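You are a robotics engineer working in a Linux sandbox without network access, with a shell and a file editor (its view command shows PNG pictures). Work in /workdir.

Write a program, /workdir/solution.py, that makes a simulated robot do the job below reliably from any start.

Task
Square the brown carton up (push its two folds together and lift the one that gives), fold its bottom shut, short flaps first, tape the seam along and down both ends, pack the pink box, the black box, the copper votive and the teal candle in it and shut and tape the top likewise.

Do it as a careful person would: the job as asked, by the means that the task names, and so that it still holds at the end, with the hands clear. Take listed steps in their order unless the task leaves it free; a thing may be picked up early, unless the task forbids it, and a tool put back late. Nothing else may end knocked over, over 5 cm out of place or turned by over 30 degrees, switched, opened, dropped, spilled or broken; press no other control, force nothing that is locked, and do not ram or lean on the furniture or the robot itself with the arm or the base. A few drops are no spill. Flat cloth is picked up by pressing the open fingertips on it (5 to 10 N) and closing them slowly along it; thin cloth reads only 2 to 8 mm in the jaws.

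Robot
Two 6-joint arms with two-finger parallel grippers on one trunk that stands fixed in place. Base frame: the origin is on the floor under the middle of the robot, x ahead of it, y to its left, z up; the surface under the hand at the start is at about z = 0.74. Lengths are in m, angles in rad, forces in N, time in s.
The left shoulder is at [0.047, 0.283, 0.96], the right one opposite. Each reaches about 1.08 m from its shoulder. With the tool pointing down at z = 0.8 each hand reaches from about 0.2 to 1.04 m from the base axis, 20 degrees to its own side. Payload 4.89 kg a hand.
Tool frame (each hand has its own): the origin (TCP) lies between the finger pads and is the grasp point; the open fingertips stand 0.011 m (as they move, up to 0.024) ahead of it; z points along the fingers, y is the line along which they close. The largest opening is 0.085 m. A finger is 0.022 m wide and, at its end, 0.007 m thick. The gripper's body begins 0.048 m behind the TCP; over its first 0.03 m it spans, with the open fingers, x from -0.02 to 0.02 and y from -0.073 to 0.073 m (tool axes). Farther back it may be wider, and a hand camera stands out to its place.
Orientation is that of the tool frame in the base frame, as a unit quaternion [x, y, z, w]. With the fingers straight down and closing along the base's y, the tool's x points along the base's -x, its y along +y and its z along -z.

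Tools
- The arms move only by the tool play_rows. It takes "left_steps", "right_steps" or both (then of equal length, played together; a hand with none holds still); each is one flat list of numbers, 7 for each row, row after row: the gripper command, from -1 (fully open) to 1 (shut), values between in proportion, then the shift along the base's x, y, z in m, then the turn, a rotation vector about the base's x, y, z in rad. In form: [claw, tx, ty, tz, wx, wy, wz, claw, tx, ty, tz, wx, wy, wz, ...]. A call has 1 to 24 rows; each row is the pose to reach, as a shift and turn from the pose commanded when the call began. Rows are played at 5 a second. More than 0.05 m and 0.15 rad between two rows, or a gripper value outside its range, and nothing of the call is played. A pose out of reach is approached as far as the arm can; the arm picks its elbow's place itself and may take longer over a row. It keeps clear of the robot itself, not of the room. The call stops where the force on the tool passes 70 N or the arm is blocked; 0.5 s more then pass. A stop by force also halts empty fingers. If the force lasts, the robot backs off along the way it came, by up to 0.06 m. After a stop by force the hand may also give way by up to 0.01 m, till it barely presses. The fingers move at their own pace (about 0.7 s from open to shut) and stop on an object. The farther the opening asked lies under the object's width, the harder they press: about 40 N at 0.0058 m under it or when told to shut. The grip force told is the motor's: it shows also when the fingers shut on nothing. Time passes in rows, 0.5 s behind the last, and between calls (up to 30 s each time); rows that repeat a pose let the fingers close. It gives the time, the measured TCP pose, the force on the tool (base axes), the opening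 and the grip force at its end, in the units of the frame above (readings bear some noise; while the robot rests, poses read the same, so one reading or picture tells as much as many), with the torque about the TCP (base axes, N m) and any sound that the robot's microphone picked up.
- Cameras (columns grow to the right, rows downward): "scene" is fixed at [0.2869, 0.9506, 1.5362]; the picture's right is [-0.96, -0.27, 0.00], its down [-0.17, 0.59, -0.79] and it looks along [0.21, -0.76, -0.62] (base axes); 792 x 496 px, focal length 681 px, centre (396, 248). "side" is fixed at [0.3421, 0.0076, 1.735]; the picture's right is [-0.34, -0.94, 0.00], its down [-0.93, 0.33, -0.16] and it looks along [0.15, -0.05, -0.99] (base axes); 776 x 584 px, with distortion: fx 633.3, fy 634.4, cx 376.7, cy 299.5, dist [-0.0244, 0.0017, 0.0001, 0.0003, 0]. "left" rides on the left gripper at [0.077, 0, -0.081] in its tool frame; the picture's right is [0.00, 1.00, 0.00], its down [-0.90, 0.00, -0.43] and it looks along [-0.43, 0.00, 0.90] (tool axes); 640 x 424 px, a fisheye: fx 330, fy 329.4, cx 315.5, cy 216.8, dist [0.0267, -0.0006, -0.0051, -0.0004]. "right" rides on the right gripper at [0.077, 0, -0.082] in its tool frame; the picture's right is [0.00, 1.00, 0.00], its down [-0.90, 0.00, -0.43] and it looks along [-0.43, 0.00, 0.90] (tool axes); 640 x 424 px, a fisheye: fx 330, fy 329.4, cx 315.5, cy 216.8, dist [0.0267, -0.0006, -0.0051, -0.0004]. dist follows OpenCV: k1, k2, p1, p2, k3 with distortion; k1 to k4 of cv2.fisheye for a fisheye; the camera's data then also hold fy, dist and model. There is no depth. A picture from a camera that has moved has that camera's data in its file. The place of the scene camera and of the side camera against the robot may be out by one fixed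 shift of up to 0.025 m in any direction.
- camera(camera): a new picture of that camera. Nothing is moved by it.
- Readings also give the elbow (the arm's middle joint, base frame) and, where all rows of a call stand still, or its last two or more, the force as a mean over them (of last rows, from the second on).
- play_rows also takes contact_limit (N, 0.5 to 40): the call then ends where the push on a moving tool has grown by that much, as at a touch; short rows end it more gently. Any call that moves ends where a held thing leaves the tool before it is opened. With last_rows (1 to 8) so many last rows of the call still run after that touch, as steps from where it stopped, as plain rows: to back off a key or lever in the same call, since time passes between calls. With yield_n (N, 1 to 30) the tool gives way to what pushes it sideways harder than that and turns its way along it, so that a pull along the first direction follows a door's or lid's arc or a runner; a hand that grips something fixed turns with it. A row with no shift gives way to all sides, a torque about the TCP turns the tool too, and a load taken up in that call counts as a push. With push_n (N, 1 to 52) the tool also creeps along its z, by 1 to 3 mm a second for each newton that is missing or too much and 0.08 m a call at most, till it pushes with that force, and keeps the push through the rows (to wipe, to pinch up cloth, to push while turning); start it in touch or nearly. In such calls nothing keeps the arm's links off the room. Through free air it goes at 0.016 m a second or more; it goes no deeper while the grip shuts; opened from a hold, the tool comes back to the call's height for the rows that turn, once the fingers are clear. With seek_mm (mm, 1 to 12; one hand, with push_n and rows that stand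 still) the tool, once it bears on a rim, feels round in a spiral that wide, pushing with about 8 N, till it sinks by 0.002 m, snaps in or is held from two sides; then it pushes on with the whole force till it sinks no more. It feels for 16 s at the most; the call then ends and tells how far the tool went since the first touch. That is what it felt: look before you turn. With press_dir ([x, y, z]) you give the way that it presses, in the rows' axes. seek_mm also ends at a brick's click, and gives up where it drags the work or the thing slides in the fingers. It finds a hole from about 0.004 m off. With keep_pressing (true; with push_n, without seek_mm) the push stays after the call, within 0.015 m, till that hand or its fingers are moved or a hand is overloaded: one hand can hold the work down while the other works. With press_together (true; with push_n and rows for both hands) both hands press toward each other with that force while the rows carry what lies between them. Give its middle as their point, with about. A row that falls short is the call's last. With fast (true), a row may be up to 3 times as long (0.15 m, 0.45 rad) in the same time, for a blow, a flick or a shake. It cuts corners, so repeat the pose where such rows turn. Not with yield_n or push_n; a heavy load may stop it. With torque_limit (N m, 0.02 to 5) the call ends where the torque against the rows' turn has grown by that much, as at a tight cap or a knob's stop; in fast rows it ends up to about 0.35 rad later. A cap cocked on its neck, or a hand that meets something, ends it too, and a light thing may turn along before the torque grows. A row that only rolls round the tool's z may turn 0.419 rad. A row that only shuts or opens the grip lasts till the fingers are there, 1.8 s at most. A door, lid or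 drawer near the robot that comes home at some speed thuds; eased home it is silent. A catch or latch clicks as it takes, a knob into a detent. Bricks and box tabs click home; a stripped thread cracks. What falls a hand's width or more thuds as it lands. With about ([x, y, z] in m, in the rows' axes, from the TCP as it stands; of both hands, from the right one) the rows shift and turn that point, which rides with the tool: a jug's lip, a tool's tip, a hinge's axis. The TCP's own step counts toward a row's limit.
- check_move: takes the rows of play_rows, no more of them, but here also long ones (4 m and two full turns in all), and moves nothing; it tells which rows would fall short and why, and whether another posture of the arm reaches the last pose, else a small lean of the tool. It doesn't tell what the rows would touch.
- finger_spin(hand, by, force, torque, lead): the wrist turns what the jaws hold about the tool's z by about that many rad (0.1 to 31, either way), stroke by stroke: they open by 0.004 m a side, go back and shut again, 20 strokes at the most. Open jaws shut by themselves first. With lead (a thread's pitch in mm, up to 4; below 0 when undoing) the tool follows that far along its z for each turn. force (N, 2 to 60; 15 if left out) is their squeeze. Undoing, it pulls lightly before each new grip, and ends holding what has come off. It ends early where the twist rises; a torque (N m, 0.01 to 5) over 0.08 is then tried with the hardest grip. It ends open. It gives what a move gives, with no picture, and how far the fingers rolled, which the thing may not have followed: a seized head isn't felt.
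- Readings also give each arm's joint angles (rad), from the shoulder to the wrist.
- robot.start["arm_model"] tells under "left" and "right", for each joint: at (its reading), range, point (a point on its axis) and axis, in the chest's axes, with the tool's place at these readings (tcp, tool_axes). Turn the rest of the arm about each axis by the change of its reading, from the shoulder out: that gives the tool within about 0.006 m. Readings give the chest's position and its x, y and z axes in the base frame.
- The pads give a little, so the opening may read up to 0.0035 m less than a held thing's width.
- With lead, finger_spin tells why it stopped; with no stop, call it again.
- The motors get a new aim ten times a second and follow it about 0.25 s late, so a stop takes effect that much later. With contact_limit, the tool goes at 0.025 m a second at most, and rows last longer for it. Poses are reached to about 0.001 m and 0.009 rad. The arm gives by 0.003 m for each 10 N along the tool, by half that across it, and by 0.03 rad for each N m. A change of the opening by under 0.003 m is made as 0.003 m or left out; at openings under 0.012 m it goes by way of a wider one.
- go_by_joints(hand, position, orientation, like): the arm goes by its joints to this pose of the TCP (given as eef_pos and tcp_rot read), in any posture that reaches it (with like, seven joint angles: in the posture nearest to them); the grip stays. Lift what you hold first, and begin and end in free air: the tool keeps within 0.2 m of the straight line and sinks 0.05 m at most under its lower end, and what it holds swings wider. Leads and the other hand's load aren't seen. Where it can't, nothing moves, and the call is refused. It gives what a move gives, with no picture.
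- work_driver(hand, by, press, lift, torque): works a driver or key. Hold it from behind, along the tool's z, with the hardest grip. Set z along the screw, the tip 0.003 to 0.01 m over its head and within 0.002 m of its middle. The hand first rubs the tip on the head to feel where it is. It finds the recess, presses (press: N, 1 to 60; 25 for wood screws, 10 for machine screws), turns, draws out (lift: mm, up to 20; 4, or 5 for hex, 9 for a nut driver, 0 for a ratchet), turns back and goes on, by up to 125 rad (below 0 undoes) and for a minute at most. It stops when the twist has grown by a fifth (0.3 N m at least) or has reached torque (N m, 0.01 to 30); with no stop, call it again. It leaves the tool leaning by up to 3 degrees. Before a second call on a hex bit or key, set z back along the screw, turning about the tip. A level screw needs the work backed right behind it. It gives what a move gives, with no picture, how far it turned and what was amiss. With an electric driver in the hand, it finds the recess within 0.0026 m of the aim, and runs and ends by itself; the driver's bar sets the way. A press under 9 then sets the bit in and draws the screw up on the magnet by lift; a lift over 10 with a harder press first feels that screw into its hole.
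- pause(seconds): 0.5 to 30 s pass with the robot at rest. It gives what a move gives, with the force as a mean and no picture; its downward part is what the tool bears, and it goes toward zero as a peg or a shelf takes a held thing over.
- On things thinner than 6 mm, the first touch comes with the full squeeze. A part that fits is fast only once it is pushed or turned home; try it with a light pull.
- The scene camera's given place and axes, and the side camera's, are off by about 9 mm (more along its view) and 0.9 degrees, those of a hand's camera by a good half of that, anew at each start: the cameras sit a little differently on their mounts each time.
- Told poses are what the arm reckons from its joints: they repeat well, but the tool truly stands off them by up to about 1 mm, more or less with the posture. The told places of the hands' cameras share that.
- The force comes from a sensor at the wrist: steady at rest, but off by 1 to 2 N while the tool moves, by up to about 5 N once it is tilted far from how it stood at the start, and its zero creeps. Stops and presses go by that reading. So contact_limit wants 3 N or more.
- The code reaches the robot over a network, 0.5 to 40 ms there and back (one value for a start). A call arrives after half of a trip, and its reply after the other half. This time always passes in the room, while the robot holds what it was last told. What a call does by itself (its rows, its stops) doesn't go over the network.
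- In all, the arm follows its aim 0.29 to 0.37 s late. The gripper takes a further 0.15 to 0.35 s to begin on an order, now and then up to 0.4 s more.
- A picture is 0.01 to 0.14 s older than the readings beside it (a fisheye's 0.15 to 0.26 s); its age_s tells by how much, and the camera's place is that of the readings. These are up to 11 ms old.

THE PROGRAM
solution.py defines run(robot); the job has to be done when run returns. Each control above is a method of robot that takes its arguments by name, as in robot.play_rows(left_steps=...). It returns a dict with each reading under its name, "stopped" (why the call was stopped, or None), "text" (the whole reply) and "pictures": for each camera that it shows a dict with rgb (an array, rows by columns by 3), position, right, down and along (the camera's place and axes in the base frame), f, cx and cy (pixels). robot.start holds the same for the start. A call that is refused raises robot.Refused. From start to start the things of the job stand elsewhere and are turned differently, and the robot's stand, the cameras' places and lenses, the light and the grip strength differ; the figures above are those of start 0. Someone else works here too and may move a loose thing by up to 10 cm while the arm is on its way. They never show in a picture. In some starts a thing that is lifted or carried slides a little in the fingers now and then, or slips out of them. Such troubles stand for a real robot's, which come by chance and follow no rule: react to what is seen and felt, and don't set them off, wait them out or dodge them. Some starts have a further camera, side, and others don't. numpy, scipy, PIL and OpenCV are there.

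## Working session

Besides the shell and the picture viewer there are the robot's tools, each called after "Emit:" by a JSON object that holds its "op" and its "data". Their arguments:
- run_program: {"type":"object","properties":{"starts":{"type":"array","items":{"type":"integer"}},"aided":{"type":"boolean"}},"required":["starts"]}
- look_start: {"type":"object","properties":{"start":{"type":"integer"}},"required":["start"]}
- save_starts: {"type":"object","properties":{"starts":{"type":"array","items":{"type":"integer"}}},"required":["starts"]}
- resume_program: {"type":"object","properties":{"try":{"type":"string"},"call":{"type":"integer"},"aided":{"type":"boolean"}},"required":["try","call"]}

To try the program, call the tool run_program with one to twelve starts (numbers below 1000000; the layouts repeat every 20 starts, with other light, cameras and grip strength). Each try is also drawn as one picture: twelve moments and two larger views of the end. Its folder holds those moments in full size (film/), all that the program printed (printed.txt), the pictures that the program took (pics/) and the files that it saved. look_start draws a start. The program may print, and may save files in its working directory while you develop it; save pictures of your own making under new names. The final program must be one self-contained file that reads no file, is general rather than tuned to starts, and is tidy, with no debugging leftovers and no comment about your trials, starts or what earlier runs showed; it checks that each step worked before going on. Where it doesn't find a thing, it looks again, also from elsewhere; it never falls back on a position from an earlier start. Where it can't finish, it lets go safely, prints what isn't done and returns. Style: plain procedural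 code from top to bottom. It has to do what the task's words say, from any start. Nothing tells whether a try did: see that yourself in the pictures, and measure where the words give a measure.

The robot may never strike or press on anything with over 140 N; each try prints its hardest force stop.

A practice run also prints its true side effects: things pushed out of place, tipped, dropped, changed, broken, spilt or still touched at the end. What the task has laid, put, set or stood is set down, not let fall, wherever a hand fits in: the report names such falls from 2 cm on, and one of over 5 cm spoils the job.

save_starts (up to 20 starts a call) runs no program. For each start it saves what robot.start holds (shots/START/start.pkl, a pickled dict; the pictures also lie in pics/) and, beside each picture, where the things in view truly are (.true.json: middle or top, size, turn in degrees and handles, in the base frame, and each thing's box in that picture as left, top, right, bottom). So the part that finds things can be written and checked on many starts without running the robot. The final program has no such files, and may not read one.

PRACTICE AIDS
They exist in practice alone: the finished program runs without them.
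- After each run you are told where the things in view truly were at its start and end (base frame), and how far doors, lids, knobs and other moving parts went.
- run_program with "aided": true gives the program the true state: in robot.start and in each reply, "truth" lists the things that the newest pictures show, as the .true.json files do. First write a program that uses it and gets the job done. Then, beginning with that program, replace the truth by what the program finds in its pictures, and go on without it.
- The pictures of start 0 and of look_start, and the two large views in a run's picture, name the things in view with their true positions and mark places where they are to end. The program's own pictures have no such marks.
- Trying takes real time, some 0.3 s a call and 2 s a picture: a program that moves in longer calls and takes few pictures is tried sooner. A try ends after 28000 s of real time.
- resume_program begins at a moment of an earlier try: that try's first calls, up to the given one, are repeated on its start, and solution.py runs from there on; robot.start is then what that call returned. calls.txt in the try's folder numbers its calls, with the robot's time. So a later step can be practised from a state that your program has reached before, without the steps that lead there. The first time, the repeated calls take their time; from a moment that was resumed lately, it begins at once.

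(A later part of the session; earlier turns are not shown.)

```bash
cd /workdir && sed -n 1,330p src/p7_job.py
```

```text
# ---------------------------------------------------------------- feeling the way

NOTHING = np.zeros((0, 4))


def both(frame, path):
    """The left and the right hand's poses along a path of pairs in this frame."""
    return [[frame @ pair[i] for pair in path] for i in (0, 1)]


def nudged(hand, way):
    return shift(way) @ W['aim'][hand]


def bear(hand, way, wanted, tare, most=0.008, stiffness=2500):
    """Move a hand along way till it presses with about the wanted force. Returns how far that was."""
    gone, felt = 0, 0
    for _ in range(7):
        before, felt = felt, (tare - force(hand)) @ way
        step = np.clip(np.clip((wanted - felt) / stiffness, -0.003, 5 / stiffness), -most - gone, most - gone)
        if abs(wanted - felt) < 0.8 or abs(step) < 0.0003 or 0.7 * wanted < before <= felt < min(before + 0.2, wanted):
            break
        must(move(**{hand: nudged(hand, step * way)}, hold=2), 'pressing')
        gone += step
    return gone


def withdraw(*hands, height=0.1):
    """Draw hands back along their fingers and up."""
    back = {hand: W['aim'][hand] @ up(-0.04) for hand in hands}
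    must(move(**{hand: [T, up(height - 0.04) @ T] for hand, T in back.items()}, step=0.03), 'withdrawing')


# ---------------------------------------------------------------- the goods

def short_of(hand, T):
    return norm(W['at'][hand][:3, 3] - T[:3, 3])


def pick_up(name, offsets=(0,)):
    """Lift a good with the right hand. Returns how it lies in the frame of the grip, or None if the hand has no room."""
    width = GOODS[name][2]
    for _ in range(6):
        frame, free = choose_grasp(name, offsets)
        trace('grasp', name, frame, free)
        if free < (0.002 if len(offsets) == 1 else -0.005):
            return None
        before = W['things'][name]
        travel(right=up(0.09) @ frame @ good_grip(name), right_gap=width + 0.014)
        if not still_there(name, ['right']):
            continue
        now = W['things'][name]
        frame = shift(now[:3, 3] - before[:3, 3]) @ turn(Z, wrap(heading(now) - heading(before), 180), before[:3, 3]) @ frame
        hand = frame @ good_grip(name)
        move(right=up(0.055) @ hand, hold=1)
        if not move(right=hand, contact_limit=7) or short_of('right', hand) < 0.006:
            grip(right=width - 0.003)
            if gripping('right'):
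                lower = good_shape(name)[0] * (1, 1, 0.2)
                W['load']['right'] = carried(inv(hand) @ now, np.c_[lower, np.full(len(lower), 0.012)])
                W['held'] = name, frame
                if not move(right=up(0.12) @ hand, step=0.02, hold=1) and gripping('right'):
                    return inv(frame) @ now
                del W['load']['right']
        grip(right=width + 0.014)
        must(move(right=up(0.12) @ hand), 'leaving the ' + name)
    raise Stuck('the %s could not be picked up' % name)


def put_down(name, target, height):
    """Take the held good to that height over the target and set it down. Returns 'down', 'lost', or 'blocked' if it is still held."""
    hand = target @ good_grip(name)
    try:
        travel(right=up(height) @ hand, but=[name])
    except Stuck:
        if gripping('right'):
            raise
    if gripping('right'):
        stop = move(right=up(-0.008) @ hand, contact_limit=5)
        trace('set down', stop, W['at']['right'][2, 3] - hand[2, 3])
        if gripping('right') and short_of('right', hand) > 0.02:
            must(move(right=up(height) @ hand, step=0.02), 'lifting the ' + name)
            return 'blocked'
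    there = gripping('right') or short_of('right', hand) < 0.02
    del W['load']['right']
    grip(right=GOODS[name][2] + 0.008)
    back = W['aim']['right'] @ up(-0.04)
    must(move(right=[back, up(max(0, hand[2, 3] + height - back[2, 3])) @ back], step=0.025, hold=2), 'leaving the ' + name)
    return 'down' if there else 'lost'


def find_again(name):
    if not seek(name):
        raise Stuck('the %s is not to be found' % name)


def nearest_good(name):
    others = [other for other in GOODS if other != name and other in W['blocks']]
    if not others:
        raise Stuck('no room to grip the ' + name)
    return min(others, key=lambda other: norm(W['things'][other][:3, 3] - W['things'][name][:3, 3]))


def set_aside(name, spot=None):
    """Move a good out of the way, to this spot or to any. Returns False if the hand has no room to grip it."""
    for _ in range(4):
        spot = choose_parking(name) if spot is None else spot
        trace('parking', name, spot)
        lie = pick_up(name, OFF_MIDDLE)
        if lie is None:
            return False
        result = put_down(name, spot, 0.1)
        if result == 'down':
            place_thing(name, spot @ lie)
            return True
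        if result == 'blocked':
            put_down(name, W['held'][1], 0.1)
        look_over_goods()
        spot = None
    raise Stuck('the %s could not be put aside' % name)


def look_over_goods():
    for name in GOODS:
        if name in W['blocks']:
            find_again(name)


# ---------------------------------------------------------------- squaring the carton up

def make_room():
    """Choose where to work, and move the goods that are in the way there. Returns where to square the carton up."""
    for _ in range(4):
        place, moves = plan_work()
        trace('station', W['station'], W['spread'], 'place', place, [name for name, _ in moves])
        if moves:
            travel(left=vantage('left', W['things']['flat'][:3, 3] + 0.2 * Y, 0.42, -15))
        stuck = next((name for name, spot in moves if not set_aside(name, spot)), None)
        if stuck is None:
            return place
        if not set_aside(nearest_good(stuck)):
            break
    raise Stuck('the goods could not be moved out of the way')


def slide_flat(place):
    """Press on the flat carton with both hands and slide it there."""
    travel(*[W['things']['flat'] @ T for T in slide_pair(0.07)], left_gap=0, right_gap=0)
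    if not still_there('flat', HANDS):
        return False
    flat = W['things']['flat']
    must(move(*both(flat, [slide_pair(0.03)]), hold=2), 'coming down on the carton')
    tares = {hand: force(hand) for hand in HANDS}
    must(move(*both(flat, [slide_pair(0.009)]), step=0.008, hold=2), 'pressing on the carton')
    for hand in HANDS:
        bear(hand, -Z, 7, tares[hand], 0.005)
    pressing = [inv(flat) @ W['aim'][hand] for hand in HANDS]
    must(move(*[[blend(flat, place, share) @ T for share in np.linspace(0.2, 1, 5)] for T in pressing], step=0.008, hold=1), 'sliding the carton')
    place_thing('flat', place)
    must(move(*both(place, [slide_pair(0.07)]), step=0.02), 'leaving the carton')
    return True


def bend_walls(flat, most):
    """From the flat carton's folds, raise the upper fold and bend the walls over to the angle most."""
    def arc(angles, squeezes):
        return both(flat, [squaring_pair(*at) for at in zip(angles, squeezes)])

    must(move(*arc([2], [-0.005]), step=0.02, hold=2), 'going to the folds')
    tare = force('left')
    must(move(*arc([2], [0.0088]), step=0.003, hold=1), 'pushing the folds together')
    must(move(*arc([5, 8, 11, 14], [0.0088] * 4), step=0.015, hold=2), 'lifting the fold')
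    if (force('left') - tare) @ flat[:3, 1] < 10:
        return False
    angles = np.arange(18, 101, 4.1)
    must(move(*arc(angles, np.interp(angles, (14, 30, 45), (0.0088, 0.0007, 0))), step=0.015, hold=1), 'raising the fold')
    away = nudged('left', 0.04 * flat[:3, 1])
    must(move(left=[away, shift(0.08 * flat[:3, 1] + 0.15 * Z) @ away]), 'leaving the fold')
    angles = np.r_[np.linspace(104, most, 12), most, most, np.linspace(most, 70, 12)]
    must(move(right=arc(angles, 0 * angles)[1], step=0.025), 'bending the walls over')
    return True


def square_up():
    place = make_room()
    for _ in range(7):
        flat = W['things']['flat']
        if norm(flat[:3, 3] - place[:3, 3]) > 0.008 or abs(heading(flat) - heading(place)) > 2.5:
            if not slide_flat(place):
                place = make_room()
                continue
        travel(*[W['things']['flat'] @ up(0.06) @ T for T in squaring_pair(2, -0.005)], left_gap=0.05, right_gap=0.05)
        if not still_there('flat', HANDS):
            place = make_room()
            continue
        flat = W['things']['flat']
        if norm(flat[:3, 3] - place[:3, 3]) > 0.008 or abs(heading(flat) - heading(place)) > 2.5:
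            continue
        bent = bend_walls(flat, 142)
        if bent:
            place_carton('lying', flat @ SQUARED)
        must(move(**{hand: nudged(hand, 0.01 * SIDE[hand] * flat[:3, 1] + 0.07 * Z) for hand in HANDS}), 'leaving the folds')
        if bent and see_carton('lying'):
            return
        if not seek('flat'):
            break
    raise Stuck('the carton did not square up')


# ---------------------------------------------------------------- turning the carton

def carry_carton(path):
    """Both hands take the carton along a path of pairs, or back to its first if they are stopped. Returns whether they got there."""
    W['load'] = dict.fromkeys(HANDS, NOTHING)
    stop = move(*zip(*path[1:-1]), step=0.022) or move(*path[-1], step=0.012, hold=2)
    if stop and 'held thing left' not in stop:
        reached = np.argmin([norm(pair[0] - W['aim']['left']) for pair in path])
        if reached < len(path) - 1:
            move(*zip(*path[reached::-1]), step=0.015)
    W['load'] = {}
    return not stop


def stand_on_end():
    for _ in range(5):
        lying = W['things']['carton']
        slant = max(SLANTS, key=lambda slant: min(upend_room(lying, W['station'], slant, obstacles('carton'))[0], 0.02))
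        frames = upend_frames(lying, up(0.001) @ W['station'])
        travel(*[frames[0] @ T for T in pinch_pair(slant, 0.08)], left_gap=0.03, right_gap=0.03)
        pinch = [frames[0] @ T for T in pinch_pair(slant)]
        if not move(*pinch, contact_limit=8) or max(map(short_of, HANDS, pinch)) < 0.01:
            grip(left=0, right=0)
            grips = [inv(frames[0]) @ W['aim'][hand] for hand in HANDS]
            if min(map(opening, HANDS)) > 0.0008 and carry_carton([[frame @ T for T in grips] for frame in frames]):
                place_carton('sleeve', W['station'])
        grip(left=0.03, right=0.03)
        must(move(*[W['aim'][hand] @ up(-0.07) for hand in HANDS], step=0.025), 'leaving the flaps')
        state = see_carton('sleeve', 'lying')
        if state == 'sleeve':
            return
        if state is None:
            break
    raise Stuck('the carton could not be stood on end')


def turn_over():
    states = ('bottom shut', 'on end', 'open')
    k = 0
    for _ in range(6):
        start = W['things']['carton']
        hover, near, tight = (tumble_path(k, start, up(0.001) @ W['station'], W['spread'], gap)[0] for gap in (0.03, 0.012, -0.002))
        travel(*[up(0.06) @ T for T in hover[0]], left_gap=0.06, right_gap=0.06)
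        must(move(*near[0], step=0.02, hold=2), 'going to the walls')
        tares = {hand: force(hand) for hand in HANDS}
        must(move(*tight[0], step=0.005, hold=2), 'squeezing the walls')
        squeeze = np.mean([(force(hand) - tares[hand]) @ start[:3, 1] * SIDE[hand] for hand in HANDS])
        trace('squeeze', squeeze)
        if carry_carton(tight):
            place_carton(states[k + 1], W['station'])
        across = unit(W['aim']['left'][:3, 3] - W['aim']['right'][:3, 3])
        must(move(*[[nudged(hand, SIDE[hand] * out * across + height * Z) for out, height in ((0.01, 0), (0.03, 0), (0.05, 0.08))] for hand in HANDS],
                  step=0.02), 'leaving the walls')
        state = see_carton(*states[k:k + 2])
        if state is None:
            break
        k = states.index(state)
        if k == 2:
            return
    raise Stuck('the carton could not be turned over')


# ---------------------------------------------------------------- shutting and taping

def fold_flaps(hinge):
    """Fold the short flaps, then the long ones; the right hand ends holding all of them down."""
    frame = W['things']['carton']
    splay = max(0, -W['bends'].min())
    short, left, right = short_flaps_path(hinge, splay), left_flap_path(hinge, splay), right_flap_path(hinge, splay)
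    straddle = [frame @ T for T in straddle_path(hinge)]
    travel(*[frame @ T for T in short[0]], left_gap=0, right_gap=0)
    must(move(*both(frame, short[1:2]), step=0.025), 'going to the short flaps')
    must(move(*both(frame, short[2:]), step=0.01, hold=2), 'folding the short flaps')
    must(move(right=[frame @ short[i][1] for i in (-3, -5)], step=0.02), 'leaving the near flap')
    W['grip']['right'] = WIDE
    must(move(right=[up(0.02) @ W['aim']['right'], up(0.02) @ straddle[0], straddle[0]], step=0.02, hold=2), 'opening over the near flap')
    must(move(right=straddle[1:], step=0.01, hold=2), 'holding the short flaps')
    must(move(left=nudged('left', 0.04 * frame[:3, 0] + 0.07 * Z)), 'leaving the far flap')
    travel(left=frame @ left[0])
    must(move(left=frame @ left[1], step=0.025, hold=2), 'going to the left flap')
    tare = force('left')
    must(move(left=[frame @ T for T in left[2:] + [up(-0.006) @ left[-1]]], step=0.01, hold=2), 'folding the left flap')
    must(move(right=nudged('right', 0.11 * Z), step=0.03, hold=2), 'leaving the short flaps')
    bear('left', -Z, 20, tare)
    travel(right=frame @ right[0], right_gap=0.06)
    must(move(right=frame @ right[1], step=0.025, hold=2), 'going to the right flap')
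    W['tare'] = force('right')
    must(move(right=[frame @ T for T in right[2:] + [up(-0.006) @ right[-1]]], step=0.01, hold=2), 'folding the right flap')
    must(move(left=nudged('left', 0.05 * frame[:3, 1] + 0.08 * Z), step=0.03, hold=2), 'leaving the left flap')
    state = 'bottom shut' if hinge == BOTTOM_UP else 'top shut'
    place_carton(state, frame)
    if not see_carton(state, hands=['left']):
        raise Stuck('the flaps are not shut')


def gun_slant(gun):
    """The most slanting hand that reaches the gun's handle."""
    def free(slant):
        poses = [gun_grip(slant), gun_grip(slant) @ up(-0.06), up(0.05) @ gun_grip(slant) @ up(-0.06), up(0.17) @ gun_grip(slant)]
        return least_room(gun[None], [leg(poses, gaps=(0.06, 0))], obstacles('gun'))[0]

    return max(range(GUN_LEAN, -5, -5), key=lambda slant: min(free(slant), 0.01))


def holds_gun():
    return gripping('left') and 0.015 < opening('left') < 0.035


def fetch_gun():
    """Lift the gun. Its handle rises first in a loose grip, so that the head hangs lower than it is to be for taping."""
    for _ in range(6):
        slant = gun_slant(W['things']['gun'])
        trace('gun slant', slant)
        travel(left=up(0.05) @ W['things']['gun'] @ gun_grip(slant) @ up(-0.06), left_gap=0.06)
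        if not still_there('gun', ['left']):
            continue
        hand = W['things']['gun'] @ gun_grip(slant)
        move(left=hand @ up(-0.045), hold=1)
        if not move(left=hand, contact_limit=7):
            grip(left=0.0195)
            W['load']['left'] = gun_load(GUN_LEAN, GUN_SAG)
```

```bash
cd /workdir && sed -n 330,500p src/p7_job.py; cat src/p9_run.py src/x_dev.py; cat mk lg
```

```text
            W['load']['left'] = gun_load(GUN_LEAN, GUN_SAG)
            if holds_gun():
                move(left=up(0.2 * sin(GUN_LEAN + 5 - slant)) @ hand, step=0.01, hold=2)
                grip(left=0)
            if holds_gun() and not move(left=up(0.17) @ hand, step=0.02, hold=1) and holds_gun():
                del W['blocks']['gun']
                return
            del W['load']['left']
        grip(left=0.06)
        withdraw('left')
    raise Stuck('the tape gun could not be picked up')


def return_gun():
    home = W['things']['gun']
    hand = home @ gun_grip(gun_slant(home))
    W['load']['left'] = gun_load(GUN_LEAN, GUN_SAG)
    travel(left=up(0.17) @ hand)
    must(move(left=up(0.025) @ hand, step=0.015, hold=2), 'lowering the tape gun')
    move(left=up(-0.002) @ hand, contact_limit=8)
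    del W['load']['left']
    grip(left=0.06)
    withdraw('left')
    place_thing('gun', home)


def true_gun(hinge):
    """Push the gun's head against the carton's left wall, which turns it in the fingers to a known lean."""
    frame = W['things']['carton']
    travel(left=frame @ truing_pose(hinge, 0.07))
    must(move(left=frame @ truing_pose(hinge, 0), step=0.01, hold=2), 'truing the tape gun')
    must(move(left=frame @ up(0.06) @ truing_pose(hinge, 0.025), step=0.025), 'leaving the wall')
    W['load']['left'] = gun_load(GUN_LEAN)


def hold_beside_seam(hinge):
    """The right hand gives the seam free and holds the carton down beside it."""
    frame = W['things']['carton']
    W['grip']['right'] = 0.066
    lifted = nudged('right', 0.04 * Z)
    must(move(right=[lifted, shift(-0.11 * frame[:3, 1]) @ lifted]), 'leaving the seam')
    W['grip']['right'] = 0
    must(move(right=up(0.03) @ frame @ side_hold(hinge), hold=2), 'going to the side')
    W['tare'] = force('right')
    must(move(right=up(-0.003) @ frame @ side_hold(hinge), step=0.008, hold=2), 'holding the carton')


def lay_tape(hinge):
    """Roll the tape up the near end, along the seam and down the far end, and cut it.

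    Returns whether the tape was heard to run on each of the three, and to part only at the blade."""
    frame = W['things']['carton']
    ahead = frame[:3, 0]

    def roll(*points, step=0.006):
        must(move(left=[frame @ taping_pose(hinge, *point) for point in points], step=step, hold=2), 'taping')

    def ran(rips):
        whole = heard('rip') >= rips and not heard('snap') and holds_gun()
        trace('tape heard', heard('rip'), heard('snap'), whole)
        W['heard'] = []
        return whole

    travel(left=frame @ taping_pose(hinge, -0.145, 0.01, 15))
    roll((-0.135, -0.047, 15), step=0.015)
    tare, W['heard'] = force('left'), []
    roll((-0.119, -0.047, 15))
    near = -0.119 + bear('left', ahead, 5.8, tare, 0.016, 800)
    roll((near, 0.004, 15), (near - 0.002, 0.012, 12), (near + 0.002, 0.019, 6), (near + 0.012, 0.019, 0), (near + 0.013, 0.013, 0))
    if not ran(1):
        return False
    top = 0.013 - bear('left', -Z, 8, tare, 0.014)
    for x, pitch in ((-0.07, -3), (-0.04, -5), (0.02, -5), (0.06, -20), (0.075, -35), (0.09, -50)):
        roll((x, top, pitch), step=0.008)
        if x == -0.04 and W['grip']['right'] > 0:
            if not ran(1):
                return False
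            hold_beside_seam(hinge)
        if (tare - force('left')) @ ahead > 5:
            return False
        top -= bear('left', -Z, 7.5, tare, 0.004, 2500 + 28 * pitch)
    tare[:2] = force('left')[:2]
    for far in near + np.arange(0.226, 0.25, 0.003):
        roll((far, top, -50))
        if (force('left') - tare)[2] < 2.5:
            break
    if not ran(3):
        return False
    roll((far, top - 0.006, -50))
    far -= bear('left', -ahead, 5.8, tare, 0.014, 800)
    roll((far, top - 0.055, -50))
    trace('near, top, far', near, top, far)
    whole = ran(1)
    for pitch in (-42, -37, -32, -27):
        roll((far + 0.0005 * max(pitch + 40, 0), top - 0.055, pitch))
        if heard('snap'):
            return whole
    return False


def clear_gun():
    """Take the gun's head off the carton, whichever face it is on."""
    frame = W['things']['carton']
    x = apply(inv(frame) @ W['aim']['left'] @ inv(gun_grip(GUN_LEAN)), ROLLER)[0]
    out = frame[:3, 0] * np.sign(x) * (abs(x) > 0.1)
    must(move(left=[nudged('left', 0.03 * out + 0.01 * Z), nudged('left', 0.045 * out + 0.085 * Z)], step=0.015), 'leaving the tape')


def tape_seam(hinge):
    state = 'bottom shut' if hinge == BOTTOM_UP else 'top shut'
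    for _ in range(3):
        fetch_gun()
        bear('right', -Z, 12 if W['grip']['right'] > 0 else 18, W['tare'])
        true_gun(hinge)
        whole = lay_tape(hinge)
        clear_gun()
        if whole:
            withdraw('right')
        return_gun()
        if whole and see_carton(state, state.replace('shut', 'sprung')) == state:
            return
        if whole or not see_carton(state, hands=['left']):
            break
    raise Stuck('the tape does not hold')


# ---------------------------------------------------------------- packing

def splay_flaps():
    frame = W['things']['carton']
    for out in (X, Y):
        path = splay_path(out)
        travel(*[frame @ T for T in path[0]], left_gap=0, right_gap=0)
        must(move(*both(frame, path[1:2]), step=0.02), 'going between the flaps')
        must(move(*both(frame, path[2:]), step=0.01, hold=2), 'bending the flaps out')
        must(move(*both(frame, path[4:1:-2] + path[:1]), step=0.02), 'leaving the flaps')
    place_carton('splayed', frame)
    if not see_carton('splayed'):
        raise Stuck('the open carton is not to be found')


def pack(name):
    for _ in range(6):
        if pick_up(name) is None:
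            if not set_aside(name) and not set_aside(nearest_good(name)):
                break
            continue
        result = put_down(name, W['things']['carton'] @ packed_pose(name), 0.21)
        if result == 'blocked' and see_carton('splayed', hands=['left']):
            result = put_down(name, W['things']['carton'] @ packed_pose(name), 0.21)
        if result == 'down':
            del W['blocks'][name]
            return
        if result == 'blocked':
            break
        find_again(name)
    raise Stuck('the %s could not be packed' % name)


def pack_goods():
    frame, W['work'] = W['things']['carton'], W['work at the station']
    others = [up(height) @ frame @ packed_pose(name) @ good_grip(name) for name in GOODS for height in (0, 0.21)]
    travel(left=vantage('left', apply(frame, 0.1 * Z), 0.45, -15, others))
    for name in GOODS:
        pack(name)
    if not see_carton('splayed'):
        raise Stuck('the packed carton is not to be found')



# ---------------------------------------------------------------- the job

STEPS = [('find the things', survey),
         ('square the carton up', square_up),
         ('stand it on end', stand_on_end),
         ('fold its bottom shut', lambda: fold_flaps(BOTTOM_UP)),
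         ('tape its bottom', lambda: tape_seam(BOTTOM_UP)),
         ('turn it upright', turn_over),
         ('spread its top flaps', splay_flaps),
         ('pack the goods', pack_goods),
         ('fold its top shut', lambda: fold_flaps(UPRIGHT)),
         ('tape its top', lambda: tape_seam(UPRIGHT))]


def let_go():
    """Put down what is held, as far as that can be done, and take the hands off the work."""
    chores = []
    if 'left' in W['load'] and holds_gun():
        chores += [clear_gun, return_gun]
    if 'right' in W['load'] and gripping('right'):
        chores.append(lambda: put_down(*W['held'], 0.1))
    chores += [lambda: move(right=nudged('right', 0.08 * Z), contact_limit=15), lambda: move(left=nudged('left', 0.08 * Z), contact_limit=15)]
    for chore in chores:
        try:
            chore()
        except (Stuck, W['robot'].Refused) as why:
            print('While letting go:', why)


def run(robot):
    start_up(robot)
    for i, (_, step) in enumerate(STEPS):
        try:
            step()
        except (Stuck, robot.Refused) as why:
            let_go()
            print('Stopped: %s. Not done: %s.' % (why, '; '.join(what for what, _ in STEPS[i:])))
            return
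    print('The carton is set up, packed and taped.')

import pickle, copy, traceback, time as _time
DEV = dict(log=open('log.txt', 'w'), pics=[], states={}, truth={})
np.set_printoptions(suppress=True, precision=3, linewidth=200)


def trace(*a):
    def f(x):
        if np.shape(x) == (4, 4):
            return '(%.3f %.3f %.3f | %.1f)' % (*x[:3, 3], heading(x))
        return np.round(x * 1.0, 3) if isinstance(x, (float, np.ndarray, np.floating)) else x
    print('%6.1f' % W['reply']['time'], *[f(x) for x in a], file=DEV['log'], flush=True)


def snapshot(name):
    DEV['states'][name] = copy.deepcopy({k: v for k, v in W.items() if k != 'robot'})
    pickle.dump(DEV['states'], open('state.pkl', 'wb'))


class Proxy:
    def __init__(self, robot):
        self.r, self.start, self.Refused = robot, robot.start, robot.Refused

    def __getattr__(self, name):
        def call(**k):
            r = getattr(self.r, name)(**k)
            if name == 'camera':
                p = r['pictures'][k['camera']]
                t = r.get('truth') or []
                t = {x['name']: x for x in (t['things'] if isinstance(t, dict) else t)}
                DEV['truth'].update(t)
                DEV['pics'].append(dict({a: b for a, b in p.items() if a != 'rgb'}, hand=k['camera'], at=dict(W['at']), truth=t, t=W['reply']['time'],
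                                        reply=W['reply'], askew=W['askew'], things=dict(W['things']), blocks=dict(W['blocks'])))
                pickle.dump(DEV['pics'], open('views.pkl', 'wb'))
                c = t.get('brown carton')
                g = t.get('red tape gun')
                if g and 'left' in W['load'] and len(W['load']) == 1:
                    G = inv(W['at']['left'] @ inv(gun_grip(GUN_LEAN)))
                    m = apply(G, g['centre']) - 0.029 * Z
                    d = m + 0.029 * Z - apply(G, g['handles'][0])
                    trace('gun off', (m * 1000).round(), 'twist %.1f lean %.1f' % (np.degrees(np.arctan2(d[2], d[0])), np.degrees(np.arctan2(d[1], d[0])) - 10.8), W['reply']['left_ft_torque'])
                if c:
                    trace('  pic', len(DEV['pics']) - 1, k['camera'], 'TRUE', c['centre'], c.get('yaw'), c.get('tilt'),
                          ' '.join('%s=%d' % (''.join(w[0] for w in n.split()[2:]), x['now']) for n, x in sorted(t.items()) if 'now' in x and 'carton' in n))
                else:
                    trace('  pic', len(DEV['pics']) - 1, k['camera'])
            else:
                extra = ' | '.join(l for l in r['text'].split('\n') if not l.startswith(('left_', 'right_', 'time', 'chest', 'left joints', 'right joints')))
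                print('%6.1f' % r['time'], '   .', *['%s%s F%s o%.0f' % (h[0], np.round(vec(r[h + '_eef_pos']) * 1000).astype(int).tolist(), r[h + '_contact_force'], r[h + '_opening'] * 1000) + ('g%.0f' % r[h + '_finger_force'] if r[h + '_finger_force'] > 2 and r[h + '_opening'] > .001 else '')
                                                 for h in HANDS], extra[:230], file=DEV['log'], flush=True)
                if DEV.get('spy'):
                    note(r)
                    self.camera(camera='scene')
            return r
        return call


def run(robot):
    if not STATE:
        start_up(Proxy(robot))
    else:
        W['robot'] = Proxy(robot)
        W.update(pickle.loads(__import__('zlib').decompress(__import__('base64').b64decode(STATE))))
    for i, (what, step) in list(enumerate(STEPS))[FIRST:LAST]:
        snapshot(i)
        DEV['spy'] = i in SPY
        trace('=====', i, what)
        try:
            step()
        except (Exception, SystemExit) as why:
            print('FAILED', i, what, repr(why)[:200], 't=%.0f' % W['reply']['time'])
            trace(traceback.format_exc())
            W['robot'].camera(camera='scene')
            isinstance(why, SystemExit) or let_go()
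            break
    else:
        snapshot(i + 1)
        print('done', i, 't=%.0f' % W['reply']['time'])
    W['robot'].camera(camera='scene')
#!/usr/bin/env python3
"""mk LAST [RUNDIR FIRST] | mk final"""
import sys,pickle,glob,subprocess,base64,zlib,re
a=sys.argv[1:]
s=''.join(open(f).read() for f in sorted(glob.glob('/workdir/src/p[0-9]*.py')))
if a[0]=='final':
    s=re.sub(r'\n *trace\(.*','',s).rstrip()+'\n'
else:
    state,first=None,0
    if len(a)>1:
        d=glob.glob('/workdir/runs/%s*'%a[1])[0]; first=int(a[2]); Wd=pickle.load(open(d+'/state.pkl','rb'))[first]
        c=[l.split() for l in open(d+'/calls.txt')]; c=[x for x in c if float(x[1])<=Wd['reply']['time']+.051 and x[3]!='camera'][-1]
        print('resume',d.split('/')[-1],'call',c); state=base64.b64encode(zlib.compress(pickle.dumps(Wd)))
    s+='\nSTATE, FIRST, LAST, SPY = %r, %d, %d, [%s]\n'%(state,first,int(a[0])+1,__import__('os').environ.get('SPY',''))+open('/workdir/src/x_dev.py').read()+(open('/workdir/'+__import__('os').environ['EXP']).read() if 'EXP' in __import__('os').environ else '')
open('/workdir/solution.py','w').write(s); compile(s,'solution.py','exec'); subprocess.run('date')
#!/usr/bin/env python3
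"""lg RUN [FIRST [LAST]] [-q]: compact log"""
import sys,glob,re
a=[x for x in sys.argv[1:] if x[0]!='-']; q='-q' in sys.argv
d=sorted(glob.glob('/workdir/runs/'+a[0]))[-1]; lo=int(a[1]) if len(a)>1 else 0; hi=int(a[2]) if len(a)>2 else (lo if len(a)>1 else 99)
k=-1; out=[]; last={}; lt=None
for l in open(d+'/log.txt'):
    l=l.rstrip()
    m=re.search(r'===== (\d+)',l)
    if m: k=int(m[1])
    if not lo<=k<=hi or l.startswith(('    ~','  File "/nix')) or l.strip().startswith(('~','^')): continue
    l=re.sub(r'; the commanded pose.*| \(the readings.*','',l).replace('the force on the tool changed by as much as was asked','TOUCH').replace('stopped in row','@').replace(', ',',')
    l=re.sub(r'stops so far[^|]*\|?','',l); l=re.sub(r' +',' ',l)
    if ' . l[' in l:
        if q and '@' not in l and 'heard' not in l: continue
        for h in 'lr':
            m=re.search(h+r'\[([^]]*)\] F\[([^]]*)\] o(\d+)(g\d+)?',l); p=list(map(float,(m[1]+','+m[2]+','+m[3]).split(',')))
            if h in last and max(abs(x-y) for x,y in zip(p,last[h]))<1.6: l=l.replace(m[0],'')
            else: last[h]=p; l=l.replace(m[0],'%s[%s] F%s o%s'%(h,m[1],','.join('%d'%round(x) for x in p[3:6]),m[3]+(m[4] or '')))
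        out.append(re.sub(r' +',' ',l.replace(' . ',' '))[:200])
    elif ' pic ' in l:
        t=l.split('TRUE')[1] if 'TRUE' in l else ''
        t=re.sub(r' (bw|rw)=\d+| \w[tb]f=0(?= |$)','',t)
        if 'scene' in l:
            if t!=lt and out: out[-1]+=' >>'+t
        elif t!=lt or not q: out.append(' '.join(l.split()[:4])+(t if t!=lt else ''))
        lt=t
    elif 'gun off' in l: out[-1]+=' G'+re.sub(r'.*gun off|twist |lean |\[[^]]*\]$','',l)
    else: out.append(l[:200])
print('\n'.join(out))
```

```bash
cd /workdir && cat src/p2_see.py src/p3_fit.py
```

```text
# ---------------------------------------------------------------- the hand cameras

def camera_pose(picture):
    axes = np.c_[picture['right'], picture['down'], picture['along']]
    return pose(picture['position'], Rotation.from_matrix(axes).as_matrix())


def viewpoint(hand, eye, target, toward):
    """The tool pose from which the hand's camera looks at target, with its picture's foot toward that side."""
    along = unit(vec(target) - eye)
    down = unit(toward - along * (toward @ along))
    return pose(eye, np.c_[np.cross(down, along), down, along]) @ inv(W['mount'][hand])


def fisheye(view, angle):
    return angle * np.polyval([*view['dist'][::-1], 1], angle * angle)


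def project(view, points):
    local = apply(inv(view['told'] @ W['askew'][view['hand']]), points)
    radius = np.hypot(local[..., 0], local[..., 1]) + 1e-9
    scale = fisheye(view, np.minimum(np.arctan2(radius, local[..., 2]), 1.5)) / radius
    return local[..., :2] * scale[..., None] * view['focal'] + view['centre']


def rays(view, pixels):
    """The directions of these pixels in the camera's own frame."""
    offset = (pixels - view['centre']) / view['focal']
    radius = norm(offset, axis=-1, keepdims=True) + 1e-9
    angle = np.interp(radius, fisheye(view, np.linspace(0, 1.5, 400)), np.linspace(0, 1.5, 400))
    return np.concatenate([offset / radius * np.sin(angle), np.cos(angle)], -1)


def sample(image, pixels):
    """The image's values at these pixels; nan outside it."""
    rows = pixels.reshape(-1, pixels.shape[-2], 2).astype(np.float32)
    values = [cv2.remap(image, rows[i:i + 30000], None, cv2.INTER_LINEAR, borderValue=[np.nan] * 4)
              for i in range(0, len(rows), 30000)]
    return np.concatenate(values).reshape(pixels.shape[:-1] + image.shape[2:])


def make_view(hand, picture):
    """A picture with its colours balanced on the grey table, and nan where the robot is in the way."""
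    view = {'hand': hand, 'told': camera_pose(picture), 'dist': picture['dist'], 'raw': picture['rgb'],
            'focal': vec(picture['f'], picture['fy']), 'centre': vec(picture['cx'], picture['cy'])}
    hidden = (cv2.blur(picture['rgb'].max(2), (5, 5)) < 3).astype(np.uint8)
    for other in HANDS:
        for ball in arm_balls(other, solve_joints(other, W['at'][other]), opening(other)):
            local = apply(inv(view['told']), ball[:3])
            if local[2] > max(ball[3], 0.2 * norm(local)):
                size = 1.15 * np.arcsin(ball[3] / norm(local)) * picture['f'] + 14
                cv2.circle(hidden, project(view, ball[:3]).astype(int), int(size), 1, -1)
    colours = cv2.GaussianBlur(picture['rgb'].astype(np.float32), (0, 0), 0.6) + 1
    colours[hidden > 0] = np.nan
    seen = colours[::3, ::3].reshape(-1, 3)
    seen = seen[(seen[:, 1] > 70) & (seen.max(1) < 235)]
    tints = np.log(seen / seen[:, 1:2])
    tint = np.zeros(3)
    for width in (0.2, 0.12, 0.08, 0.05):
        near = norm(tints - tint, axis=1) < width
        tint = np.median(tints[near], 0) if near.sum() > 200 else tint
    level = np.median(seen[near, 1]) if near.sum() > 200 else 140
    view['colours'] = (colours / np.exp(tint) / level).astype(np.float32)
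    return view


def look(hand):
    reply = W['robot'].camera(camera=hand)
    note(reply)
    return make_view(hand, reply['pictures'][hand])


def calibrate(views):
    """Find how each camera truly sits on its hand, from spots that several pictures show."""
    sift = cv2.SIFT_create(1500, contrastThreshold=0.02, enable_precise_upscale=True)
    spots = []
    for view in views:
        points, codes = sift.detectAndCompute(cv2.cvtColor(view['raw'], cv2.COLOR_RGB2GRAY),
                                              np.isfinite(view['colours'][..., 0]).astype(np.uint8))
        spots.append((rays(view, vec([point.pt for point in points])), codes))
    pairs = []
    for i, j in itertools.combinations(range(len(views)), 2):
        found = [(a.queryIdx, a.trainIdx) for a, b in cv2.BFMatcher().knnMatch(spots[i][1], spots[j][1], k=2)
                 if a.distance < 0.75 * b.distance]
        if found:
            first, second = np.transpose(found)
            pairs.append((i, j, spots[i][0][first], spots[j][0][second]))

    def askew(values):
        return {hand: pose(v[:3], Rotation.from_rotvec(v[3:]).as_matrix()) for hand, v in zip(HANDS, values.reshape(2, 6))}

    def misses(values):
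        mounts = askew(values)
        frames = [view['told'] @ mounts[view['hand']] for view in views]
        out = []
        for i, j, a, b in pairs:
            a, b, line = a @ frames[i][:3, :3].T, b @ frames[j][:3, :3].T, unit(frames[j][:3, 3] - frames[i][:3, 3])
            across = np.cross(a, line)
            out.append(np.sum(across * b, 1) / np.hypot(norm(across, axis=1), norm(np.cross(b, line), axis=1)))
        return np.concatenate(out) * 330

    values = np.zeros(12)
    for scale in (4, 1.5, 0.5):
        good = np.abs(misses(values)) < 4 * scale
        values = least_squares(lambda v: np.r_[misses(v)[good], v * np.tile(np.repeat([60, 30], 3), 2)], values,
                               loss='cauchy', f_scale=scale, x_scale=0.01).x
    W['askew'] = askew(values)
    return good.sum()


# ---------------------------------------------------------------- finding things by their outlines

def ramp(value, low, high):
    return np.clip((value - low) / (high - low), 0, 1)


def printed(light):
    """How much fine bright print there is about each pixel."""
    light = np.nan_to_num(light)
    return cv2.blur(cv2.morphologyEx(light, cv2.MORPH_TOPHAT, np.ones((5, 5))), (11, 11))


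# How much a pixel looks like each kind of thing, from its log red/green, log blue/green and log brightness.
TONES = {
    'card': lambda r, b, l: ramp(r - b, 0.08, 0.38) * ramp(-b - 0.5 * r, -0.06, 0.03),
    'tape': lambda r, b, l: ramp(r - b, 0.55, 0.8) * ramp(-b, 0.3, 0.45),
    'red': lambda r, b, l: ramp(r + 0.6 * b, 0.1, 0.55) * ramp(b, 0.3, 0.1),
    'pink': lambda r, b, l: ramp(r + b, 0.03, 0.13) * ramp(b, -0.03, 0.02) * ramp(l, -0.6, -0.3),
    'teal': lambda r, b, l: ramp(-r, 0.08, 0.38) * ramp(b, 0.2, 0.1),
    'black': lambda r, b, l: np.maximum(ramp(-l, 0.15, 0.65), ramp(printed(l), 0.03, 0.1)) * ramp(np.abs(r + b / 2), 0.15, 0.07),
    'copper': lambda r, b, l: ramp(r, 0.05, 0.25) * ramp(r + b, -0.04, 0.06) * ramp(b, 0.03, -0.02) * ramp(r, 0.8, 0.65),
    'grey': lambda r, b, l: ramp(np.hypot(r, b), 0.2, 0.08) * ramp(l, -0.7, -0.35),
    'paper': lambda r, b, l: ramp(l, 0.0, 0.25) * ramp(r - b, 0.02, 0.07) * ramp(r - b, 0.33, 0.22),
    'any': lambda r, b, l: np.dstack([2.5 * r, 2.5 * b, l]),
}


def tone(view, kind):
    if kind not in view:
        red, green, blue = np.moveaxis(np.log(view['colours']), -1, 0)
        view[kind] = TONES[kind](red - green, blue - green, green).astype(np.float32)
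    return view[kind]


def contrast(inner, outer, kind):
    return np.tanh(2 * norm(inner - outer, axis=-1)) if kind == 'any' else inner - outer


def rectangle(x0, x1, y0, y1, z):
    return vec((x0, y0, z), (x1, y0, z), (x1, y1, z), (x0, y1, z))


def disc(x, y, radius, z):
    angles = np.arange(0, 360, 15)
    return np.c_[x + radius * cos(angles), y + radius * sin(angles), np.full(24, z)]


def prism(top, depth):
    """The faces of a solid that reaches this far down from its top face."""
    return [top] + [vec(a, b, b - depth * Z, a - depth * Z) for a, b in zip(top, np.roll(top, -1, 0))]


def outline(faces):
    """Points along the faces' edges, as weights on the faces' corners; and for each its edge's way and outward way."""
    corners = np.concatenate(faces)
    spacing = np.ptp(corners, axis=0).max() / 24
    weights, ways, outs, first = [], [], [], 0
    for face in faces:
        for i, (a, b) in enumerate(zip(face, np.roll(face, -1, 0))):
            count, way, radial = int(norm(b - a) / spacing) + 1, unit(b - a), a - face.mean(0)
            row = np.zeros((count, len(corners)))
            row[:, first + (i + 1) % len(face)] = (np.arange(count) + 0.5) / count
            row[:, first + i] = 1 - row.sum(1)
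            weights.append(row)
            ways += [way] * count
            outs += [unit(radial - way * (radial @ way))] * count
        first += len(face)
    return np.concatenate(weights), vec(ways), vec(outs)


def silhouette(view, faces):
    filled = np.zeros(view['raw'].shape[:2], np.uint8)
    for face in faces:
        border = np.linspace(face, np.roll(face, -1, 0), 6, axis=1).reshape(-1, 3)
        cv2.fillPoly(filled, [np.round(project(view, border) * 16).astype(np.int32)], 1, shift=4)
    return filled


def cover(views, faces):
    """The views without what these faces fill."""
    return [dict({key: value for key, value in view.items() if key not in TONES},
                 colours=np.where(silhouette(view, faces)[..., None], np.float32('nan'), view['colours'])) for view in views]


def rim(view, faces, points, ways, outs):
    """The points' pixels and outward normals, and which of them lie on the solid's silhouette."""
    pixels = project(view, points)
    normals = unit(project(view, points + 0.001 * ways) - pixels)[:, ::-1] * [1, -1]
    normals *= np.sign(np.sum(normals * (project(view, points + 0.001 * outs) - pixels), 1))[:, None]
    beyond = sample(silhouette(view, faces).astype(np.float32), pixels[:, None] + normals[:, None] * [[2.5], [4.5]])
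    return pixels, normals, beyond.max(1) < 0.5


def grid(x, y, half_x, half_y, step):
    """Points on the table's plane round x, y."""
    xs, ys = (middle + step * np.arange(-round(half / step), round(half / step) + 1) for middle, half in ((x, half_x), (y, half_y)))
    return np.stack(np.meshgrid(xs, ys, [TABLE]), -1).reshape(-1, 3)


def search(faces, kind, views, places, yaws, inset, near=None):
    """The x, y and yaw at which the shape is most plainly of its kind inside and not outside, and its score.

    A solid is judged by the silhouette that it shows at the pose near; flat faces need no such pose."""
    weights, ways, outs = outline(faces)
    points = weights @ np.concatenate(faces)
    places = places[:, None]
    picks = [np.arange(len(points)) for _ in views]
    if near is not None:
        placed = [apply(near, face) for face in faces]
        picks = [np.flatnonzero(rim(view, placed, apply(near, points), ways @ near[:3, :3].T, outs @ near[:3, :3].T)[2]) for view in views]

    def score(origins, axes, most):
        total, count = np.zeros(len(origins)), np.zeros(len(origins))
        for view, pick in zip(views, picks):
            pick = pick[np.linspace(0, len(pick) - 1, min(most, len(pick))).astype(int)]
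            if len(pick):
                inner, outer = (sample(tone(view, kind), project(view, origins + (points + s * inset * outs)[pick] @ axes)) for s in (-1, 1))
                steps = contrast(inner, outer, kind)
                total += np.nansum(steps, 1)
                count += np.isfinite(steps).sum(1) + 0.1 * len(pick)
        return total / np.maximum(count, 1)

    turns = np.stack([turn(Z, yaw)[:3, :3].T for yaw in yaws])
    rough = np.stack([score(places, axes, 12) for axes in turns])
    which_yaw, which_place = np.unravel_index(np.argsort(-rough, axis=None)[:400], rough.shape)
    fine = score(places[which_place], turns[which_yaw], 100)
    best = fine.argmax()
    return vec(*places[which_place[best], 0, :2], yaws[which_yaw[best]]), fine[best]


def fit(shape, kind, views, start, trust=(), reaches=(10, 6, 3, 3), frame=flat_pose):
    """Move a shape (x, y, yaw, then the shape's own values, each known to about trust) onto its edges in the views.

    Returns the values, and the share of its visible outline that then lies on an edge."""
    def faces_at(values):
        return [apply(frame(*values[:3]), face) for face in shape(*values[3:])]

    values = vec(start)
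    scale = vec(0.05, 0.05, 30, *trust)
    for reach in reaches:
        faces = faces_at(values)
        weights, ways, outs = outline(faces)
        offsets = np.arange(-reach - 1.5, reach + 1.6, 0.5)
        middles, edges, visible = offsets[3:-3], [], 0
        for view in views:
            pixels, normals, outside = rim(view, faces, weights @ np.concatenate(faces), ways, outs)
            profile = sample(tone(view, kind), pixels[:, None] + offsets[:, None] * normals[:, None])
            drop = contrast(profile[:, :-6], profile[:, 6:], kind)
            if kind == 'any':
                outside |= weights[:, :len(faces[0])].any(1)
            outside &= np.isfinite(drop).all(1)
            drop = np.nan_to_num(drop).clip(0)
            peak = middles[(drop * (1 - 0.4 * np.abs(middles) / reach)).argmax(1)]
            drop = drop ** 2 * (np.abs(middles - peak[:, None]) < 2.1)
            found = pixels + normals * (drop @ middles / (drop.sum(1) + 1e-9))[:, None]
            good = outside & (drop.max(1) > 0.06)
            edges.append((view, weights[good], found[good], normals[good]))
            visible += outside.sum()

        def misses(trial):
            corners = np.concatenate(faces_at(trial))
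            return np.concatenate([np.sum((project(view, w @ corners) - found) * normals, 1) for view, w, found, normals in edges]
                                  + [(trial - start) / scale])

        values = least_squares(misses, values, x_scale=scale, loss='cauchy', f_scale=reach / 4, max_nfev=12).x
    return values, (np.abs(misses(values)[:-len(values)]) < 1.8).sum() / (visible + 5)


# ---------------------------------------------------------------- the things

# Half the carton's length and width between its walls' middles, the flaps' length, and the height of the
# long flaps' hinges when it stands on its open top flaps and when it stands on its shut bottom.
LONG, SHORT, FLAP, BOTTOM_UP, UPRIGHT = 0.107, 0.082, 0.081, 0.182, 0.105
LYING = pose((0.1315, 0, 0.0837), np.c_[Y, -Z, -X])

# name: (tone, length (0 if round), width, height)
GOODS = {'pink box': ('pink', 0.09, 0.048, 0.046), 'black box': ('black', 0.08, 0.045, 0.034),
         'copper votive': ('copper', 0, 0.05, 0.062), 'teal candle': ('teal', 0, 0.048, 0.066)}


def flat_shape():
    return (prism(rectangle(-0.1315, 0.1315, -0.182, 0.022, 0.012), 0.009) + prism(rectangle(-0.1315, 0.1315, 0, 0.182, 0.0035), 0.0035)
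            + [rectangle(-0.128, 0.128, 0.02, 0.182, 0.009), rectangle(-0.05, 0.05, -0.186, 0.186, 0.008)])


def carton_shape(hinge, shear, *bends):
    """The set-up carton with its upper flaps (far, left, near, right) bent inward by so many degrees."""
    skew = np.eye(3)
    skew[1, 0] = np.tan(np.radians(shear))
    faces = []
    for out, bend in zip((X, Y, -X, -Y), bends):
        along = np.cross(Z, out)
        half, width, top = (LONG, SHORT, hinge - 0.0035) if out[0] else (SHORT, LONG, hinge)
        crease, way = out * (half + 0.001) + top * Z, FLAP * (Z * cos(bend) - out * sin(bend))
        faces.append(vec([crease + s * (width + 0.001) * along - z * Z for s, z in ((-1, 0), (1, 0), (1, top), (-1, top))]) @ skew)
        faces.append(vec([crease + s * (width - 0.005) * along + k * way for s, k in ((-1, 0), (1, 0), (1, 1), (-1, 1))]) @ skew)
    return faces


def good_shape(name):
    _, length, width, height = GOODS[name]
    if length:
        return prism(rectangle(-length / 2, length / 2, -width / 2, width / 2, height), height)
    return prism(disc(0, 0, width / 2, height), 0.01)


def gun_shape():
    return [disc(0.037, 0.0095, 0.0385, 0.054)] + prism(rectangle(-0.1535, -0.027, -0.029, -0.007, 0.041), 0.024)


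def leaflet_shape():
    return [vec((-0.0965, -0.21, 0.002), (0.0965, -0.21, 0.265), (0.0965, 0.21, 0.265), (-0.0965, 0.21, 0.002))]


def table_shape():
    return [rectangle(0, 0.6, 0, 0.9, 0)]


def hull(T, points):
    """An obstacle, as the planes round these points of frame T."""
    return np.unique(ConvexHull(apply(T, points)).equations.round(6), axis=0)


def place_thing(name, T):
    """Note where a thing is, and the room that it takes."""
    if name in GOODS and not GOODS[name][1]:
        T = pose(T[:3, 3])
    W['things'][name] = T
    if name in GOODS:
        top = good_shape(name)[0] if GOODS[name][1] else disc(0, 0, GOODS[name][2] * 0.53, GOODS[name][3])[::3]
        W['blocks'][name] = hull(T, np.r_[top, top * (1, 1, 0)])
    elif name == 'gun':
        rim = (-0.155, -0.031), (-0.155, -0.005), (0.02, 0.066), (0.06, 0.066), (0.1, 0.03), (0.158, -0.04), (0.15, -0.067)
        W['blocks'][name] = hull(T, [(x, y, z) for x, y in rim for z in (0, 0.058)])
    elif name == 'leaflet':
        W['blocks'][name] = hull(T, np.r_[rectangle(-0.1, 0.1, -0.212, 0.212, 0), rectangle(0.09, 0.1, -0.212, 0.212, 0.268)])
    elif name == 'table':
        W['blocks']['lamp beside it'] = block(T @ shift(0.455, -0.28, -0.7), (0.05, 0.34, 1.0))
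        W['blocks']['its far end'] = hull(T, np.r_[rectangle(0, 0.6, 0.86, 1.7, 0), rectangle(0, 0.6, 1.15, 1.7, 0.35)])
    elif name == 'flat':
        W['blocks']['carton'] = block(T, (0.263, 0.372, 0.013))
```

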